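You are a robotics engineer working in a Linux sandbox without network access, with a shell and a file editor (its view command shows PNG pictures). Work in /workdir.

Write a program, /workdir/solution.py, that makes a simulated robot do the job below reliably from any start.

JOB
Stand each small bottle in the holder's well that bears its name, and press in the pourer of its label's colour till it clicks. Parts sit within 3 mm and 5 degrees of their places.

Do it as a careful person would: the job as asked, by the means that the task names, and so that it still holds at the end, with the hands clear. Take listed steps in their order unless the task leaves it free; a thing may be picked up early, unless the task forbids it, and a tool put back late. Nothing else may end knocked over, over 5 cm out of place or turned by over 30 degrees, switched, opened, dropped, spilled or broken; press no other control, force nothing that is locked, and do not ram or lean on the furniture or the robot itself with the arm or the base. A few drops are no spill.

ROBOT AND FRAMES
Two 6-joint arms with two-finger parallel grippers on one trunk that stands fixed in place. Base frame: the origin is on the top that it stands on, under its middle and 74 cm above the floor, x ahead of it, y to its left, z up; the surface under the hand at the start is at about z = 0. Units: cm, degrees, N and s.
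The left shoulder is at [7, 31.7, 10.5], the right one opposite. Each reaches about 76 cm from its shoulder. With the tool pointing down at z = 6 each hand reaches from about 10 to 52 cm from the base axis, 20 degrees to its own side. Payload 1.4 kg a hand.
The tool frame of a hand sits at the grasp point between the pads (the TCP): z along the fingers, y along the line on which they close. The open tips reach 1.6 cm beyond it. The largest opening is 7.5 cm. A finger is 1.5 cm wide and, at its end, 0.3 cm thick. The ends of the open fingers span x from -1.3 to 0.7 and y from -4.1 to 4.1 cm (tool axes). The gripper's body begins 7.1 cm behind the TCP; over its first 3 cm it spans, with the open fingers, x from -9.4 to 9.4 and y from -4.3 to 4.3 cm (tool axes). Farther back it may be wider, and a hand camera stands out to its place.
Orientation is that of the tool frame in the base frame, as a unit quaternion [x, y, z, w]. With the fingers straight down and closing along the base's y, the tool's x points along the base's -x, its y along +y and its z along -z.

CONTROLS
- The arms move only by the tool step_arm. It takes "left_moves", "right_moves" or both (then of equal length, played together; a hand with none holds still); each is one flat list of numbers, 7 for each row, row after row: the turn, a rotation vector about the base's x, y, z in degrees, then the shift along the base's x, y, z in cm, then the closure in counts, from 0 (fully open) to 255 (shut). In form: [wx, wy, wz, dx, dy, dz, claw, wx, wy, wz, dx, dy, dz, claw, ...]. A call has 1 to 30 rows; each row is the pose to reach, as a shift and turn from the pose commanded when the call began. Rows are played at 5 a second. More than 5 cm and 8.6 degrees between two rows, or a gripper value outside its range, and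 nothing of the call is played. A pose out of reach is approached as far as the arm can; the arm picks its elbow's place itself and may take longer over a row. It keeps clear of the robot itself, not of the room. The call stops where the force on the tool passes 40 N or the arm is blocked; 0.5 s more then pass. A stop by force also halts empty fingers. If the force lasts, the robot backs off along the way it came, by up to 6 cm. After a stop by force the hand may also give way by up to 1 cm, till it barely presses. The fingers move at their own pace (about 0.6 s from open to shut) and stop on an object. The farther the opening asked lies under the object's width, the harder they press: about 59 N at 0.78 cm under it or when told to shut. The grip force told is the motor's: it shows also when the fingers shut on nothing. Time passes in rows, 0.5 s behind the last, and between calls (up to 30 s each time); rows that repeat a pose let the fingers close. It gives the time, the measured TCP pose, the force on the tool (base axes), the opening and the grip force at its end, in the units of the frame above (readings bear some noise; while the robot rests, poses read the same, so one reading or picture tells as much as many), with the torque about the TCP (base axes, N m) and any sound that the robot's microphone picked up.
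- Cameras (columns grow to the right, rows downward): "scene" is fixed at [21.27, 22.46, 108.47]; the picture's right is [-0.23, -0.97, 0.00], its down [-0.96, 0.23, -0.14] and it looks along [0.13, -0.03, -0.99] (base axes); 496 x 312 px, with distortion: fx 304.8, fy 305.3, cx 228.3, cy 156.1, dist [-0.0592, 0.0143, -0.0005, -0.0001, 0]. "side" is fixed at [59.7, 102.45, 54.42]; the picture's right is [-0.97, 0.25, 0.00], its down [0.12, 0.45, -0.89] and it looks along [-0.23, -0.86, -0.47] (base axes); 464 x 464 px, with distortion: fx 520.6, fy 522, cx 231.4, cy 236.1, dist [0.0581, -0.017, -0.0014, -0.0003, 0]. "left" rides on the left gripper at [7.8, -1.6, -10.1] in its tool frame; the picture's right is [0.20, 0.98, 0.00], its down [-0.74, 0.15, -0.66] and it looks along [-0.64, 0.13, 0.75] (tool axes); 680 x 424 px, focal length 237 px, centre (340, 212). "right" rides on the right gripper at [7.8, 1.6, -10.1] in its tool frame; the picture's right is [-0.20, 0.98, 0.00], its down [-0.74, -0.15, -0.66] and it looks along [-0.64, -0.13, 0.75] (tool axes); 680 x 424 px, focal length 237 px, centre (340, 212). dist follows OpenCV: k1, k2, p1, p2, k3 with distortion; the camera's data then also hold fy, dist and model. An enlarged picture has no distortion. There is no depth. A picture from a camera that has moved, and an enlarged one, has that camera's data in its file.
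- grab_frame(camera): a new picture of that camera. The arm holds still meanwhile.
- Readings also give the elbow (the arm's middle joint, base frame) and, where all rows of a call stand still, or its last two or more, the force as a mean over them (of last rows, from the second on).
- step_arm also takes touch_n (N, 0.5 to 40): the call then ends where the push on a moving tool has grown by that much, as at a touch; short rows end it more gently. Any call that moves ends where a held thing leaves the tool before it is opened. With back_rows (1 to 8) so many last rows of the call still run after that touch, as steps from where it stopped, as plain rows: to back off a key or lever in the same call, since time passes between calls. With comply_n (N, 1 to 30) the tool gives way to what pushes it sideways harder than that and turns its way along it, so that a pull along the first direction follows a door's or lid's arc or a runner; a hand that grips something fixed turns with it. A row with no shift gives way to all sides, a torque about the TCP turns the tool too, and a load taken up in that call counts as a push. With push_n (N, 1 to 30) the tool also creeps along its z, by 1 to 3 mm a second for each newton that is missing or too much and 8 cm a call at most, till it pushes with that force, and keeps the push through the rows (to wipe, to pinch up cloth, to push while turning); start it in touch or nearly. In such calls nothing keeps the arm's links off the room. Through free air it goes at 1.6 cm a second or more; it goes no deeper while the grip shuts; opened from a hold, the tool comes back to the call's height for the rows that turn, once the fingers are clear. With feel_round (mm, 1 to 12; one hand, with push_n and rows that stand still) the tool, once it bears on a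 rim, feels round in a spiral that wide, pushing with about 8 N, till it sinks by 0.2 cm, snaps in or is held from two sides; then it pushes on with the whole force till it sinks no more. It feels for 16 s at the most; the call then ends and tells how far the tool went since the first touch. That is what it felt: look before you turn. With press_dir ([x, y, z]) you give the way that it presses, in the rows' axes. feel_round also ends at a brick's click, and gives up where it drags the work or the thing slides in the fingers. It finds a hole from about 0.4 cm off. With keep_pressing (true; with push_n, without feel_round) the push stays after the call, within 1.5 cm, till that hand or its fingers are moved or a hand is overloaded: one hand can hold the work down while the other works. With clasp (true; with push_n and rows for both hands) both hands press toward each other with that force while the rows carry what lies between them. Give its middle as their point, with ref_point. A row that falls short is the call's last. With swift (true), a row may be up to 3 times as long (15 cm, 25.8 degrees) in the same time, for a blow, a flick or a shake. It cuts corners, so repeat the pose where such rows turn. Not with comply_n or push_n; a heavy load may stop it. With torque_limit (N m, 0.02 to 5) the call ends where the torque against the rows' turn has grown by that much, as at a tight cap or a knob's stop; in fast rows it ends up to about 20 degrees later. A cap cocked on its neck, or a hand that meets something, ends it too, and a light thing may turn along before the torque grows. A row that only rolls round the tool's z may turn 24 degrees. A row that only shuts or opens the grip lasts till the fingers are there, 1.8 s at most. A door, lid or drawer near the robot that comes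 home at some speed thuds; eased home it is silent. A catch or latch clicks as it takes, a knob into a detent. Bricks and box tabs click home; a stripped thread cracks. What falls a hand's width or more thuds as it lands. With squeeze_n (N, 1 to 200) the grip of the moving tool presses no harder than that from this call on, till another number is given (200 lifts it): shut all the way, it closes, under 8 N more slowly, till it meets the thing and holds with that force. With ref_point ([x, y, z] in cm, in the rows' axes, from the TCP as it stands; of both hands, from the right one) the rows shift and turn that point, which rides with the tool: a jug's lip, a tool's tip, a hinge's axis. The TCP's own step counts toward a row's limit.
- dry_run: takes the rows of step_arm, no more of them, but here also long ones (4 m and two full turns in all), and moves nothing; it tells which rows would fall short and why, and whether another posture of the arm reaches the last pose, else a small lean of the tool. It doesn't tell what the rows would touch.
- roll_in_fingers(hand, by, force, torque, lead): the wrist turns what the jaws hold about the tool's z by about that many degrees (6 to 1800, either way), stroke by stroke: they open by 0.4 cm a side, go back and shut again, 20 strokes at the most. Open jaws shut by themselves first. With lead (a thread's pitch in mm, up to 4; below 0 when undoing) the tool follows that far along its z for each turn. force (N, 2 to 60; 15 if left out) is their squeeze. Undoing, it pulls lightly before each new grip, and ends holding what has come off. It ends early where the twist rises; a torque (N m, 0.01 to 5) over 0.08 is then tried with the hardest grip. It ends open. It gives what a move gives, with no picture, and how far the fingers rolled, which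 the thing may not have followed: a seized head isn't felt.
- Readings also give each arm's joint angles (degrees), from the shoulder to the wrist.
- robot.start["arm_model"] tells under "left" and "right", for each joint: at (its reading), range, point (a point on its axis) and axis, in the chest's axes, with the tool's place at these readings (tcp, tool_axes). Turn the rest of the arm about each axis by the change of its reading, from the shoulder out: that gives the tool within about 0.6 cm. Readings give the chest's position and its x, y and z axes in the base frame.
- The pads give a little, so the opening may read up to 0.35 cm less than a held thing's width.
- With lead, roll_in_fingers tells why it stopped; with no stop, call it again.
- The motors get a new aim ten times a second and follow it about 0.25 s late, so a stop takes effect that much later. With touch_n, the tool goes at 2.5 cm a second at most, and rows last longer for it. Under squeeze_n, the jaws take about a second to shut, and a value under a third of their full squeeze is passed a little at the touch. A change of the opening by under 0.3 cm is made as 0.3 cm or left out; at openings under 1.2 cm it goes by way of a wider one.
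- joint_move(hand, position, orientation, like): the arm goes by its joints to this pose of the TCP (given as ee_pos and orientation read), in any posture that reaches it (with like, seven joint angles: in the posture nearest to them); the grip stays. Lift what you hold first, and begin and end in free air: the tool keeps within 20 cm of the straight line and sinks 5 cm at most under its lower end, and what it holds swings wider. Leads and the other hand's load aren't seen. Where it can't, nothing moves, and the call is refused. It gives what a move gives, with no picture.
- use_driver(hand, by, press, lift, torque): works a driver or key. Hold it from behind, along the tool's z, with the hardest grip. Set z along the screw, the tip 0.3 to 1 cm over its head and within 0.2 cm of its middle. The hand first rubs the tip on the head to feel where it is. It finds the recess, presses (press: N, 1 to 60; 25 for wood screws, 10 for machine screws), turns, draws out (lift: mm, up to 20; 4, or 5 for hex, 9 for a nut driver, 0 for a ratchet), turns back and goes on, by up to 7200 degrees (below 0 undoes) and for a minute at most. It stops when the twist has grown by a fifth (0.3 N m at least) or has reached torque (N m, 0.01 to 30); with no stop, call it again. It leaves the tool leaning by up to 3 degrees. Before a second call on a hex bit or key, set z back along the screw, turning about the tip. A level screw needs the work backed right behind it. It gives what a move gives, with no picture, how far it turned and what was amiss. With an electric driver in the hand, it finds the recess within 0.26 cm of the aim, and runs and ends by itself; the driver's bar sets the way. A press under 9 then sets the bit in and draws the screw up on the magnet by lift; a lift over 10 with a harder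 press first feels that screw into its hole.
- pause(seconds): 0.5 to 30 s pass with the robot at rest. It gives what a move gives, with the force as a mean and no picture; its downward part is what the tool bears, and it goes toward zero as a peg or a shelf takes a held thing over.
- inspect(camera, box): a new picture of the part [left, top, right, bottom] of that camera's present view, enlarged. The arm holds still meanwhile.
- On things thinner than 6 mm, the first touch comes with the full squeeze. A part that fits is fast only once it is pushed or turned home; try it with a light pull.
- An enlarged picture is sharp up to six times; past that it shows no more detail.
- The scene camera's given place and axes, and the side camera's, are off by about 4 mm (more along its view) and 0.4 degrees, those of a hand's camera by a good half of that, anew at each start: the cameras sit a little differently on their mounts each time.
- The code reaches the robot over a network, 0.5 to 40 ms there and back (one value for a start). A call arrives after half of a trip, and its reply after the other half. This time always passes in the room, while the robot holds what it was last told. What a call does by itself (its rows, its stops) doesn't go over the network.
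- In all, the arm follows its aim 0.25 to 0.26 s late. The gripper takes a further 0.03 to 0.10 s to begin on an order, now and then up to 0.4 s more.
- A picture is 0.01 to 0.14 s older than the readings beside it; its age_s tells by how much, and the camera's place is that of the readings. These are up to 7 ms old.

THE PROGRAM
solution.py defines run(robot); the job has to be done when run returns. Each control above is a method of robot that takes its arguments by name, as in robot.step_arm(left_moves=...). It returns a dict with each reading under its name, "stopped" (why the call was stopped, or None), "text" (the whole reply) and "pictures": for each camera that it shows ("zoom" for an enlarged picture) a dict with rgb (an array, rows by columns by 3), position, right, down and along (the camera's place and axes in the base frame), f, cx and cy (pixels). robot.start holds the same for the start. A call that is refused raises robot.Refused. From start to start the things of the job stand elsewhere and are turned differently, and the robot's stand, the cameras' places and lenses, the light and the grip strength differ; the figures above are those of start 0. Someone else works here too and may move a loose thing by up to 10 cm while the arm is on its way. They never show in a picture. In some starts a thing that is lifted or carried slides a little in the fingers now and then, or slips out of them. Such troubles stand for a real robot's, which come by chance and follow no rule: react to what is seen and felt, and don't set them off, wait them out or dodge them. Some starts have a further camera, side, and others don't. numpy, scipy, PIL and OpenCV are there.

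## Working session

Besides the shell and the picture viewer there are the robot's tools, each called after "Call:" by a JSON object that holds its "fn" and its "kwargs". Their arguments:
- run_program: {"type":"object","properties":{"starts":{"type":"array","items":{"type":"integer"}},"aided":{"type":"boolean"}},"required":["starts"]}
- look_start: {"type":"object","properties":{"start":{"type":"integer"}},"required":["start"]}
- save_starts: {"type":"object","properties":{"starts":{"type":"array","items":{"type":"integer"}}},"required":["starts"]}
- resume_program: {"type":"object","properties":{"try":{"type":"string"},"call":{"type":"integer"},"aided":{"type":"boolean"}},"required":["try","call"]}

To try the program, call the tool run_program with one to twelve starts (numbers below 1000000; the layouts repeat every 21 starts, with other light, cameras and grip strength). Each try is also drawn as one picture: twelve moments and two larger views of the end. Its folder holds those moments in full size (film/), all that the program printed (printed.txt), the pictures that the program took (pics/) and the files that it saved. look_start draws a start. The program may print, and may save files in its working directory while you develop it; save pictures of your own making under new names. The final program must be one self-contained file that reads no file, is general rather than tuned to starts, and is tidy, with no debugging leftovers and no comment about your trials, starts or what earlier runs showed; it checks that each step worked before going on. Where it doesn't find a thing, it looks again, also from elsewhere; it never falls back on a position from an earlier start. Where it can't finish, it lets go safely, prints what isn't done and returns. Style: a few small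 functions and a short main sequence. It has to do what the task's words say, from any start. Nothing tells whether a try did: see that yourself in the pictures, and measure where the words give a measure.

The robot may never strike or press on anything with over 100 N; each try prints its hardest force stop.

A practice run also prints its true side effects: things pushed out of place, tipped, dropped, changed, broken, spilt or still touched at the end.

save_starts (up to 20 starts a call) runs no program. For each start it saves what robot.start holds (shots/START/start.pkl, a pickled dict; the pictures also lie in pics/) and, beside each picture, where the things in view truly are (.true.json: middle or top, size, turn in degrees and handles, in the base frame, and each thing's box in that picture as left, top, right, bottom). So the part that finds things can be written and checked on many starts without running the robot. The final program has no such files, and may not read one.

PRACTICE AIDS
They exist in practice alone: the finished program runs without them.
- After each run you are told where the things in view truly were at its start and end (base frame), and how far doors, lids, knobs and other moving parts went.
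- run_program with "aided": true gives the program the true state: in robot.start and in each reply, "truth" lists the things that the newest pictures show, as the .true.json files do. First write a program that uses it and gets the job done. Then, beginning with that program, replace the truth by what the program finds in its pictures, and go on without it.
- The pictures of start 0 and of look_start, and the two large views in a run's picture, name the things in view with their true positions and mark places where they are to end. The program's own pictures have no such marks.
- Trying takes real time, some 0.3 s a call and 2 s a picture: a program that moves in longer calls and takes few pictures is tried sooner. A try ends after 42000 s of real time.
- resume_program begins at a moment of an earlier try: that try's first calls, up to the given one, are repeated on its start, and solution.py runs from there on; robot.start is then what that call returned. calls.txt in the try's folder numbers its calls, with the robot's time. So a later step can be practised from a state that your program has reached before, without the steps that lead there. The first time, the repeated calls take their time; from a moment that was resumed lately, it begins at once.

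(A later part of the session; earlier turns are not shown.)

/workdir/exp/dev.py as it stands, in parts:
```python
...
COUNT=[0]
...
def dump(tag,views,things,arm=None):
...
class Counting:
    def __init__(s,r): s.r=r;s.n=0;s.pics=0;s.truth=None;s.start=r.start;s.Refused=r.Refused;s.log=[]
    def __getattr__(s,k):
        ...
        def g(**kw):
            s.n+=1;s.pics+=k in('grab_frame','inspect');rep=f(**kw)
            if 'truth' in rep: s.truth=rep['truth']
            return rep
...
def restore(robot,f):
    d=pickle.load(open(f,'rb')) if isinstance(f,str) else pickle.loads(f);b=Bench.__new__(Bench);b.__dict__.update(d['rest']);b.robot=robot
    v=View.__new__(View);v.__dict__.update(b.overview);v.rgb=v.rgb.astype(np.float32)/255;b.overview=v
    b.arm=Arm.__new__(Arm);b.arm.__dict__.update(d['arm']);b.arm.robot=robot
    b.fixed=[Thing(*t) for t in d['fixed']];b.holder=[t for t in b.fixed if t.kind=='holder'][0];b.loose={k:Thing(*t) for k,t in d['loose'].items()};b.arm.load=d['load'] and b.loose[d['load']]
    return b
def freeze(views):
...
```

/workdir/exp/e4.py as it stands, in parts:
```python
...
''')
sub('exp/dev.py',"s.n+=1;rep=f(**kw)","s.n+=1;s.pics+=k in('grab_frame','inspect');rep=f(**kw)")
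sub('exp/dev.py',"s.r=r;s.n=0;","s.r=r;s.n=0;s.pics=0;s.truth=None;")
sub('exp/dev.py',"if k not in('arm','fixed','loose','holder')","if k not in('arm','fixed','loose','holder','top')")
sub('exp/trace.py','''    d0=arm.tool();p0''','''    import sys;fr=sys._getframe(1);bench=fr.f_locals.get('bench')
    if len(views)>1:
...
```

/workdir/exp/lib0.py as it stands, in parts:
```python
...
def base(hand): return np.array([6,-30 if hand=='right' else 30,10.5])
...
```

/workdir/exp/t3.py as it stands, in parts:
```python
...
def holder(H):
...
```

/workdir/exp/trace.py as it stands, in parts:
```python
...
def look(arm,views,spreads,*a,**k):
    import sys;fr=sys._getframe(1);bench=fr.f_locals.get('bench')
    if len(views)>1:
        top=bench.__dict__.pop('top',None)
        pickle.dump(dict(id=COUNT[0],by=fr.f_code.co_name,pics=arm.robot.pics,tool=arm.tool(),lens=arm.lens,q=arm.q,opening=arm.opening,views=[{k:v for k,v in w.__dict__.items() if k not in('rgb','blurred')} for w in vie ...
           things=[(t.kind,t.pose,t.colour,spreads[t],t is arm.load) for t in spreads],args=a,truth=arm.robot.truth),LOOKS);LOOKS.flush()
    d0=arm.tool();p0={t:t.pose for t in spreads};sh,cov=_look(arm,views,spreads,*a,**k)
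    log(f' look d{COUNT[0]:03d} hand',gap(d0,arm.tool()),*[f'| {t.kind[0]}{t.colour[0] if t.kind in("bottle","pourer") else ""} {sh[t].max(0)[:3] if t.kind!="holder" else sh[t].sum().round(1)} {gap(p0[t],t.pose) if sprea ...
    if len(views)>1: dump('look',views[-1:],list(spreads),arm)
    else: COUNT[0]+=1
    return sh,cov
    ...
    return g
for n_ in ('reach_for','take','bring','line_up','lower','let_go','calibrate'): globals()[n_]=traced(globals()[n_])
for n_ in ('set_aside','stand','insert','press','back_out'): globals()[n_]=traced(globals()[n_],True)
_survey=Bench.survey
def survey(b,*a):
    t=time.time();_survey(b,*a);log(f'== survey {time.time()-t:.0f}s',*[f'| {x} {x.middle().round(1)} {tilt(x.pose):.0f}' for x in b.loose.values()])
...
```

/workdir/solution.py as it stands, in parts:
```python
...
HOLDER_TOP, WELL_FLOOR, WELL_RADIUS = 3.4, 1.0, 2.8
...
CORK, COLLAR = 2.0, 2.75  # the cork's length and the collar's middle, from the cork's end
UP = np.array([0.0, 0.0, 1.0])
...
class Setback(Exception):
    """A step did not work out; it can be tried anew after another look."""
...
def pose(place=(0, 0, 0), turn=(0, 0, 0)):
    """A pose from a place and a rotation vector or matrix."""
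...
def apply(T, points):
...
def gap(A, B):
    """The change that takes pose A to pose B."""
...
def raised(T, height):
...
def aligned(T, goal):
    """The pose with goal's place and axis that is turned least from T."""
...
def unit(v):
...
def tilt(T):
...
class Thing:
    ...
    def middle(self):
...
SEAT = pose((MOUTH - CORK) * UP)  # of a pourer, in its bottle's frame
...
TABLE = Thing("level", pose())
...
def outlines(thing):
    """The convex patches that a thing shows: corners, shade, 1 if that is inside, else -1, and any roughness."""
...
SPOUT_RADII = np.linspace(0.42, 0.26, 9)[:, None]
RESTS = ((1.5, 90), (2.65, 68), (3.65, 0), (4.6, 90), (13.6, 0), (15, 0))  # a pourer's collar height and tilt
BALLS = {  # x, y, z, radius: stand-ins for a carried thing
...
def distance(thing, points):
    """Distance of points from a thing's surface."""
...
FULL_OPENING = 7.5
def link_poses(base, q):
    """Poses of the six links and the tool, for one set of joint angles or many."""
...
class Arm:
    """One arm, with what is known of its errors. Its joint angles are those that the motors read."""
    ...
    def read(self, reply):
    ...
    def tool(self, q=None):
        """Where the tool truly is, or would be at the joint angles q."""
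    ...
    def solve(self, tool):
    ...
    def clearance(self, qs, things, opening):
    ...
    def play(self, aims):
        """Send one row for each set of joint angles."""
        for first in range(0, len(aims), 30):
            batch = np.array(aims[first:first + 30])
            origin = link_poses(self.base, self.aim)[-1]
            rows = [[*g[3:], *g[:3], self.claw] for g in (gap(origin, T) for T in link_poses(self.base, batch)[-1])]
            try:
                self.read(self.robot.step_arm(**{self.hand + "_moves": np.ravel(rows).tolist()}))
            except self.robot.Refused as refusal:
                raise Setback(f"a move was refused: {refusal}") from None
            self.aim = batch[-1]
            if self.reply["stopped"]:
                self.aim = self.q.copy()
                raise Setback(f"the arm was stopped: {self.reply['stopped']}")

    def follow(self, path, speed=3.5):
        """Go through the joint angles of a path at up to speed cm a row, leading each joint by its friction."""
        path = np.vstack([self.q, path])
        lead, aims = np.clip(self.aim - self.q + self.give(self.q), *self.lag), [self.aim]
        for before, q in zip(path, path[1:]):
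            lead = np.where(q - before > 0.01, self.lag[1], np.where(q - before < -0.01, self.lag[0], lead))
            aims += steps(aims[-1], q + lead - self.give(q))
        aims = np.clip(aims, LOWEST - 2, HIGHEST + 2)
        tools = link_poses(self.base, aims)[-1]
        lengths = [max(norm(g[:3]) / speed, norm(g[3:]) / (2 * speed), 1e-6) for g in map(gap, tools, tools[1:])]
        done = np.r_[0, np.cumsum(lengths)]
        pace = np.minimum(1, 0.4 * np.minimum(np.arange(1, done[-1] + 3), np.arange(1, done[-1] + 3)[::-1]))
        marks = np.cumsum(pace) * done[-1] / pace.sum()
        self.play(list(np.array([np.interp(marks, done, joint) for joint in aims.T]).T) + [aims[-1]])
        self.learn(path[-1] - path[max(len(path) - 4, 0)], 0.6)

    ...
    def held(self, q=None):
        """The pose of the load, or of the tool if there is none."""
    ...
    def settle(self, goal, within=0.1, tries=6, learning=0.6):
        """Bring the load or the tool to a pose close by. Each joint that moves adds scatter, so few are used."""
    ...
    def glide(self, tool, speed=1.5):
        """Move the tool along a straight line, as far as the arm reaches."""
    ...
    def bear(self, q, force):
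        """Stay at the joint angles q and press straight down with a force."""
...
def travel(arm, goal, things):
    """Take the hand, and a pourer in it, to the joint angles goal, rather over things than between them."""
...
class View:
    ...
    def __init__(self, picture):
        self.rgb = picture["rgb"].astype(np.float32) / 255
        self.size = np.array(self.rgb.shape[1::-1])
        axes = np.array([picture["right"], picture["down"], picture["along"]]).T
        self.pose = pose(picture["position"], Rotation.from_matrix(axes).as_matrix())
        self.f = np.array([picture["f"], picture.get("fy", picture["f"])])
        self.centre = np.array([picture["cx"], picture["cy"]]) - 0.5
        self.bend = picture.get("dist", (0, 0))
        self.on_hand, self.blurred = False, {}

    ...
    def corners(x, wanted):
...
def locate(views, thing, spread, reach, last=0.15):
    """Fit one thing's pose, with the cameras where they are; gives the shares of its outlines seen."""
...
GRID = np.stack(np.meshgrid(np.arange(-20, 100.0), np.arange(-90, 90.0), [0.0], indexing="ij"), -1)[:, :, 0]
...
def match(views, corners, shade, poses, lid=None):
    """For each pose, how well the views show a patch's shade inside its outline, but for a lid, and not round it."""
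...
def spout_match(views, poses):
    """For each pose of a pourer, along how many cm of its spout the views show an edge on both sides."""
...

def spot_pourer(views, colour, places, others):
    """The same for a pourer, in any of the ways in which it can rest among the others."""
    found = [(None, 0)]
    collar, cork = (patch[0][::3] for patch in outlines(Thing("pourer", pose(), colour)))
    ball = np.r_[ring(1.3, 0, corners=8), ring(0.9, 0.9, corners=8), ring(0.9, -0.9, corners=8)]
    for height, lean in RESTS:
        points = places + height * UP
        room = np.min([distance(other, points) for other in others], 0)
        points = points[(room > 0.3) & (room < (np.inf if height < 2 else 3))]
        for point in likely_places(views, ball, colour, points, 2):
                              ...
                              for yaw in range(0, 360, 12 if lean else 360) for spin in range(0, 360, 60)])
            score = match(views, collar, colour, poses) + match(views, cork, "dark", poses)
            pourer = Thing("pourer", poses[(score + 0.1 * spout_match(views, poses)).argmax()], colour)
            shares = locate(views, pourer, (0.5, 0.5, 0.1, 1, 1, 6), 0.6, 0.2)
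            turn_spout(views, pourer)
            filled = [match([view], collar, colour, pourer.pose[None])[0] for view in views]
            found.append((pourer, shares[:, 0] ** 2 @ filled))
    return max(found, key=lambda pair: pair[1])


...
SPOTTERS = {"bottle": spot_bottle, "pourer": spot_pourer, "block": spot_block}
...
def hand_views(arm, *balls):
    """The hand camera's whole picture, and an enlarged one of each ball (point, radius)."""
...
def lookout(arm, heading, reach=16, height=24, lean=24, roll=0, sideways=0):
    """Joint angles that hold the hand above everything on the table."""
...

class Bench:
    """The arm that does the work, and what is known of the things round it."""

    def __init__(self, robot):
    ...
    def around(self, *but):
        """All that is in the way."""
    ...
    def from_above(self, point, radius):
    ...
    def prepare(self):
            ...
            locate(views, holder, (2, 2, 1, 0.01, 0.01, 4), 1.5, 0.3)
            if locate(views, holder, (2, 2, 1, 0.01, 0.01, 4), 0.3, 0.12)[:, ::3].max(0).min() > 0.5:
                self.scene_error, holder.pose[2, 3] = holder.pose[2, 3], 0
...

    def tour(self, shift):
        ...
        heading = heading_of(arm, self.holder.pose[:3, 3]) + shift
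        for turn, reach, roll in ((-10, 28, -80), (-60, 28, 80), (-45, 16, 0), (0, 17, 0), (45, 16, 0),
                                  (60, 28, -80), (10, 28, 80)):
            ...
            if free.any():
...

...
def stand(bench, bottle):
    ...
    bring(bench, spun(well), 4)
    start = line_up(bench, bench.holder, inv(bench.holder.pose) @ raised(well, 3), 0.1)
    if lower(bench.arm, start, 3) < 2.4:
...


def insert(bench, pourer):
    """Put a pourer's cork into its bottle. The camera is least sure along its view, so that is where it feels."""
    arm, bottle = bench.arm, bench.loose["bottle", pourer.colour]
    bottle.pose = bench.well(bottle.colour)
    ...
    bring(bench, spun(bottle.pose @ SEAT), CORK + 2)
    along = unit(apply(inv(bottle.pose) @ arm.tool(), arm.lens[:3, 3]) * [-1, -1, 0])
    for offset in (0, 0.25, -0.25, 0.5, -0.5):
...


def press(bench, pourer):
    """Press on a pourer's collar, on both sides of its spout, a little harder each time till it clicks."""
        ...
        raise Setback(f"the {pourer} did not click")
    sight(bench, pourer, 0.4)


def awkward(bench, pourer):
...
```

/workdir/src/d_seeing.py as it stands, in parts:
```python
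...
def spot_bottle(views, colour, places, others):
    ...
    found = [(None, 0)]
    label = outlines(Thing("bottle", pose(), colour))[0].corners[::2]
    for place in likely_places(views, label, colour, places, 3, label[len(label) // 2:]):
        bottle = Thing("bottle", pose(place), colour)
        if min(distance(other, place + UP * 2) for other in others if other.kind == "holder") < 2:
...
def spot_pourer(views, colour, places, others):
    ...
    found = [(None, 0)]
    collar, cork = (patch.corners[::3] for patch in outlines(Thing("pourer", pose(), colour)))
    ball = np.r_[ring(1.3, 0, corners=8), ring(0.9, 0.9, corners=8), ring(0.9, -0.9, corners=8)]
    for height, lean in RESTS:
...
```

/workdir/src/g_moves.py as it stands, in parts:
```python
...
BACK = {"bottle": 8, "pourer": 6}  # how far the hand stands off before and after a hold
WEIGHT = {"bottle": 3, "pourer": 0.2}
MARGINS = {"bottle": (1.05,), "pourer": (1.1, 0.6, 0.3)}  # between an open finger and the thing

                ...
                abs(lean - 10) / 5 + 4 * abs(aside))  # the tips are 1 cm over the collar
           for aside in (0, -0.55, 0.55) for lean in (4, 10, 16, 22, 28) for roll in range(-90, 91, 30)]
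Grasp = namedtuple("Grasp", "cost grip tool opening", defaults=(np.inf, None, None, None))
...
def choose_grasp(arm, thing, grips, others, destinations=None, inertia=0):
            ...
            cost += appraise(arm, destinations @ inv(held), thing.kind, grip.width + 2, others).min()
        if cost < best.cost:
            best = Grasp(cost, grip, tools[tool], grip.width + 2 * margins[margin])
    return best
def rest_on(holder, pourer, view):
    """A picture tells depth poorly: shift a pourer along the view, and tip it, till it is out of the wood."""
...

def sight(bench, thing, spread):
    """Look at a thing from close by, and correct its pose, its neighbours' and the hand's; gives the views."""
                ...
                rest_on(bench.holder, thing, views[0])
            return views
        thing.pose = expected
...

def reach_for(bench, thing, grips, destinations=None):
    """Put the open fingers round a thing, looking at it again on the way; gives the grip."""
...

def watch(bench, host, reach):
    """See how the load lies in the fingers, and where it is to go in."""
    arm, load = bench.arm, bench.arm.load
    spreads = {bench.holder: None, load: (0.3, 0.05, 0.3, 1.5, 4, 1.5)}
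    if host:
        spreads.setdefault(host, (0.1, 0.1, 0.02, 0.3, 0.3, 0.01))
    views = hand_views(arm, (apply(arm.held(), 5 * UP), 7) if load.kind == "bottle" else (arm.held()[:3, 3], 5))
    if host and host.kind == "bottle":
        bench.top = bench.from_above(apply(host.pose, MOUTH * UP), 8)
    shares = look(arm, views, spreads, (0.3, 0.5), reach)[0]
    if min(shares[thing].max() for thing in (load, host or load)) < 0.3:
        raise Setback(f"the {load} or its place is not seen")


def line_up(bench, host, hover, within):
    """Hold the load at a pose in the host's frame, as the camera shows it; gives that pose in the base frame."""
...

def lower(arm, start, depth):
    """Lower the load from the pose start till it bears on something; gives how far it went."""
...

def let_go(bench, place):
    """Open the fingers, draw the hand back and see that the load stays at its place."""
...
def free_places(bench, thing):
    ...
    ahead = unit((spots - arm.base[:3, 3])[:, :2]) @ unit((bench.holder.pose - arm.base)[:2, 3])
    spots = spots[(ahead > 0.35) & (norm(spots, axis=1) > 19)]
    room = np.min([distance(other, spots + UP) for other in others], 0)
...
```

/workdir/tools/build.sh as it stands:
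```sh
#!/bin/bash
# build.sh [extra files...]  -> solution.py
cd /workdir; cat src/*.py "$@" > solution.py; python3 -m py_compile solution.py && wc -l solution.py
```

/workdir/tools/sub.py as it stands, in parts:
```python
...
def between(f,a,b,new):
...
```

```bash
cd /workdir; python3 - <<'E'
from tools.sub import *
# arm
sub('c','''            self.aim = batch[-1]
            if self.reply["stopped"]:
                self.aim = self.q.copy()
                raise Setback(f"the arm was stopped: {self.reply['stopped']}")
''','''            self.aim = batch[-1]
            if self.reply["stopped"]:
                self.aim = self.q.copy()
                raise Setback(f"the arm was stopped: {self.reply['stopped']}")
            if "out of reach" in self.reply["text"]:
                self.aim = self.q.copy()
                with suppress(self.robot.Refused):  # the rows that follow start from a pose that must be known
                    self.read(self.robot.joint_move(hand=self.hand, position=self.reply[self.hand + "_ee_pos"],
                                                    orientation=self.reply[self.hand + "_orientation"]))
                raise Setback("a move fell short")

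    def admits(self, tool):
        """Whether the robot's own guard lets the hand come this near its body, with a little to spare."""
        inward = (self.base - tool)[:3, 3] * [1, 1, 0]
        if norm(inward) > 26 and norm(tool[:2, 3]) > 22:
            return True
        change = gap(*link_poses(self.base, np.array([self.aim, self.solve(pose(0.6 * unit(inward)) @ tool)]))[-1])
        row = [*change[3:], *change[:3], self.claw]
        return "no clear posture" not in self.robot.dry_run(**{self.hand + "_moves": row})["text"]
''')
sub('g','''        if cost < best.cost:
            best = Grasp(''','''        if cost < best.cost and all(arm.admits(tools[tool] @ pose(-back * UP)) for back in (0, BACK[thing.kind])):
            best = Grasp(''')
sub('g','for lean in (4, 10, 16, 22, 28) for','for lean in (4, 10, 16, 22, 28, 36) for')
sub('g','spots = spots[(ahead > 0.35) & (norm(spots, axis=1) > 19)]','spots = spots[(ahead > 0.35) & (norm(spots, axis=1) > 19) & (norm((spots - arm.base[:3, 3])[:, :2], axis=1) > 20)]')
sub('b','RESTS = ((1.5, 90), (2.65, 68),','RESTS = ((1.5, 90), (1.7, 118), (2.65, 68),')
sub('b','''(13.6, 0), (15, 0))  # a pourer's collar height and tilt''','''(13.6, 0), (15, 0))  # collar height, tilt''')
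# seeing
sub('d','''    label = outlines(Thing("bottle", pose(), colour))[0].corners[::2]
''','''    label = outlines(Thing("bottle", pose(), colour))[0].corners[::2]
    places = places[np.min([distance(other, places + 3.3 * UP) for other in others], 0) > 1.9]
''')
sub('d','''def spot_pourer(views''','''def pourer_match(views, colour, poses):
    collar, cork = (patch.corners[::3] for patch in outlines(Thing("pourer", pose(), colour)))
    return match(views, collar, colour, poses) + match(views, cork, "dark", poses) + 0.1 * spout_match(views, poses)


def spot_pourer(views''')
sub('d','''    collar, cork = (patch.corners[::3] for patch in outlines(Thing("pourer", pose(), colour)))
    ball =''','''    collar = outlines(Thing("pourer", pose(), colour))[0].corners[::3]
    ball =''')
sub('d','''            score = match(views, collar, colour, poses) + match(views, cork, "dark", poses)
            pourer = Thing("pourer", poses[(score + 0.1 * spout_match(views, poses)).argmax()], colour)
''','''            pourer = Thing("pourer", poses[pourer_match(views, colour, poses).argmax()], colour)
''')
sub('d','''            found.append((pourer, shares[:, 0] ** 2 @ filled))
''','''            found.append((pourer, (shares[:, 0] ** 2 * (0.7 + 0.6 * shares[:, 1])) @ filled))
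''')
sub('d','        self.on_hand, self.blurred = False, {}','        self.blurred = {}')
# bench
sub('f','''            if locate(views, holder, (2, 2, 1, 0.01, 0.01, 4), 0.3, 0.12)[:, ::3].max(0).min() > 0.5:''','''            labels = locate(views, holder, (2, 2, 1, 0.01, 0.01, 4), 0.3, 0.12)[:, ::3].max(0)
            if (labels > 0.4).sum() >= 3:''')
between('f','        for turn, reach, roll in ((-10, 28, -80)','        return views','''        for turn, reach, lean, roll in TOUR:
            goals = np.array([lookout(arm, heading + arm.side * share * turn, reach + more, 24, lean, arm.side * roll)
                              for share in (1, 0.8, 0.6) for more in (0, -5, 5)])
            free = arm.clearance(goals, things, FULL_OPENING) > 2
            if free.any():
                travel(arm, goals[free.argmax()], things)
                views += hand_views(arm)
                look(arm, views[-1:], {self.holder: None}, (0.2, 0.4), 0.8, 0.25)
                arm.drift = np.eye(4)
            if turn in (40, -60):
                opposite = pose([*arm.base[:2, 3], 0], (heading - 31 * arm.side * np.sign(turn)) * UP)
                views += [self.from_above(apply(opposite, (r, 0, 0)), 19) for r in (22, 48)]
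''')
sub('f','''class Bench:''','''TOUR = ((40, 22, 24, -80), (30, 22, 24, 0), (0, 22, 24, -40), (-30, 22, 24, 0),  # turn, reach, lean and roll
        (-60, 34, 15, 105), (-50, 22, 24, 105), (-20, 22, 24, 80), (10, 28, 24, 80))


class Bench:''')
# moves
between('g','def sight(','def reach_for(','''def refine(bench, thing, spread):
    """Correct a thing's pose, its neighbours' and the hand's by a look; gives the views and its outlines' shares."""
    spreads = {bench.holder: None}
    for other in bench.loose.values():
        if distance(other, thing.middle()) < 6:
            spreads[other] = (0.1, 0.1, 0.03, 0.1, 0.1, 0.1) if bench.placed(other) else (0.3, 0.3, 0.03, 0.1, 0.1, 2)
    if thing.kind == "bottle":
        spreads[thing] = (spread, spread, 0.03, 0.5, 0.5, 0.1)
    elif bench.placed(thing):
        spreads[thing] = (0.1, 0.1, 0.4, 3, 3, 0.1)
    elif thing.middle()[2] < 2:
        spreads[thing] = (spread, spread, 0.03, 0.5, 0.5, 10 * spread)
    else:
        spreads[thing] = (spread, spread, spread, 3, 3, 0.1 + tilt(thing.pose) / 10)
    views = hand_views(bench.arm, (thing.middle(), spread + (6.5 if thing.kind == "bottle" else 4.5)))
    return views, look(bench.arm, views, spreads, (0.25, 0.4), 1.5 * spread)[0][thing].max(0)


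def sight(bench, thing, spread):
    """Look at a thing from close by, and seek it round about if it does not fit; gives the views."""
    placed = bench.placed(thing)
    views, shares = refine(bench, thing, spread)
    if not placed and shares[:2 if thing.kind == "pourer" else 1].min() < 0.35:
        places = GRID[norm((GRID - thing.middle())[..., :2], axis=-1) < (12 if shares[0] < 0.35 else 2)]
        rival, sureness = SPOTTERS[thing.kind](views, thing.colour, places, bench.around(thing, TABLE))
        if sureness > 0.3 and (shares[0] < 0.35 or np.diff(pourer_match(views, thing.colour,
                                                                        np.array([thing.pose, rival.pose]))) > 0.5):
            thing.pose, thing.votes = rival.pose, 0
            views, shares = refine(bench, thing, 0.5)
    if shares[0] < 0.35:
        raise Setback(f"the {thing} is not where it was")
    if thing.kind == "pourer":
        rest_on(bench.holder, thing, views[0])
    return views


''')
between('g','def watch(','def line_up(','''def watch(bench, host, reach):
    """See how the load lies in the fingers, and where it is to go in."""
    arm, load = bench.arm, bench.arm.load
    spreads = {bench.holder: None, load: (0.3, 0.05, 0.3, 1, 1.5, 1)}
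    if host:
        spreads.setdefault(host, (0.05, 0.05, 0.02, 0.2, 0.2, 0.01))
    views = hand_views(arm, (apply(arm.held(), 5 * UP), 7) if load.kind == "bottle" else (apply(arm.held(), -UP), 5.5))
    shares = look(arm, views, spreads, (0.3, 0.5), reach)[0]
    if min(shares[thing].max() for thing in (load, host or load)) < 0.3:
        raise Setback(f"the {load} or its place is not seen")


''')
between('g','def lower(','def let_go(','''def lower(arm, start, depth, forces=()):
    """Lower the load from the pose start till it bears on something, and urge it on; gives how far it went."""
    for down in np.arange(0.4, depth + 1.3, 0.4):
        arm.settle(raised(start, -down), 0, 1, 0)
        gone = (start - arm.held())[2, 3]
        if gone > depth or down - gone > 0.6:
            break
    for force in forces:
        if gone < depth - 0.3:
            arm.bear(arm.solve(raised(start, -gone - 0.1) @ inv(arm.load.pose)), force)
            gone = (start - arm.held())[2, 3]
    return gone


def feed(bench, host, home, depth, enough):
    """Lower the load by depth into its home in the host, or till only enough is left, and let go of it.

    The camera is least sure along its view, so that is where the hand feels for the opening.
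    """
    arm, load = bench.arm, bench.arm.load
    along = unit(apply(inv(host.pose) @ arm.tool(), arm.lens[:3, 3]) - home[:3, 3]) * [-1, -1, 0]
    for offset in (-0.05, 0.25, -0.35, 0.5, -0.6):
        start = line_up(bench, host, pose(depth * UP + offset * unit(along)) @ home, PLAY[load.kind])
        if lower(arm, start, depth - 0.1, (3, 5, 6, 6)) > depth - enough:
            arm.bear(arm.q, 0)
            watch(bench, host, 0.6)
            x, y, z = (arm.held() - host.pose @ home)[:3, 3]
            if np.hypot(x, y) < 0.9 and z < enough:
                return let_go(bench, raised(host.pose @ home, z if load.kind == "pourer" else 0))
        arm.burden = WEIGHT[load.kind]
        arm.glide(raised(start, 0.3) @ inv(load.pose), 0.5)
    raise Setback(f"the {load} did not go in")


''')
sub('g','''MARGINS = {''','''PLAY = {"bottle": 0.1, "pourer": 0.08}  # how well a thing is lined up with its place
MARGINS = {''')
between('h','    start = line_up(bench, bench.holder','def insert','''    feed(bench, bench.holder, inv(bench.holder.pose) @ well, HOLDER_TOP - WELL_FLOOR + 0.6, 0.7)


''')
sub('h','''"""Put a pourer's cork into its bottle. The camera is least sure along its view, so that is where it feels."""
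    arm, bottle = bench.arm, bench.loose["bottle", pourer.colour]''','''"""Put a pourer's cork into its bottle."""
    bottle = bench.loose["bottle", pourer.colour]''')
between('h','    along = unit(','def press','''    feed(bench, bottle, SEAT, CORK + 0.4, 1.2)


''')
sub('h','''    sight(bench, pourer, 0.4)
''','''    sight(bench, pourer, 0.4)
    pourer.pose = aligned(pourer.pose, seat)
''')
# trace
sub('exp/trace.py','''    if len(views)>1:
        top=bench.__dict__.pop('top',None)
        pickle.dump(''','''    if len(views)>1:
        pickle.dump(''')
sub('exp/trace.py',"for w in views+([top] if top else [])]","for w in views]")
sub('exp/trace.py','''_survey=Bench.survey
''','''_tour=Bench.tour
def tour(b,shift):
    vs=_tour(b,shift)
    pickle.dump(dict(id=COUNT[0],by='tour',pics=b.robot.pics,views=[{k:v for k,v in w.__dict__.items() if k not in('rgb','blurred')} for w in vs],fixed=[(t.kind,t.pose,t.colour) for t in b.fixed],base=b.arm.base,truth=b.robot.seen),LOOKS);LOOKS.flush();b.robot.seen=[]
    return vs
Bench.tour=tour
_survey=Bench.survey
''')
sub('exp/trace.py',"'line_up','lower'","'line_up','lower','feed'")
sub('exp/dev.py',"s.truth=None;","s.truth=None;s.seen=[];")
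sub('exp/dev.py',"            if 'truth' in rep: s.truth=rep['truth']","            if 'truth' in rep: s.truth=rep['truth'];s.seen=list({t['name']:t for t in s.seen+rep['truth']}.values())")
sub('exp/dev.py',"s.n+=1;s.pics","s.n+=1;s.pics")
sub('exp/dev.py',"    b.arm=Arm.__new__(Arm);b.arm.__dict__.update(d['arm']);b.arm.robot=robot\n","    b.arm=Arm.__new__(Arm);b.arm.__dict__.update(d['arm']);b.arm.robot=robot\n    if robot is None: b.arm.admits=lambda tool:True\n")
E
grep -n "def feed" -A8 src/g_moves.py | head -12; tools/build.sh exp/dev.py exp/trace.py; python3 -m pyflakes solution.py 2>/dev/null | head
```

```text
225:def feed(bench, host, home, depth, enough):
226-    """Lower the load by depth into its home in the host, or till only enough is left, and let go of it.
227-
228-    The camera is least sure along its view, so that is where the hand feels for the opening.
229-    """
230-    arm, load = bench.arm, bench.arm.load
231-    along = unit(apply(inv(host.pose) @ arm.tool(), arm.lens[:3, 3]) - home[:3, 3]) * [-1, -1, 0]
232-    for offset in (-0.05, 0.25, -0.35, 0.5, -0.6):
233-        start = line_up(bench, host, pose(depth * UP + offset * unit(along)) @ home, PLAY[load.kind])
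1529 solution.py
```

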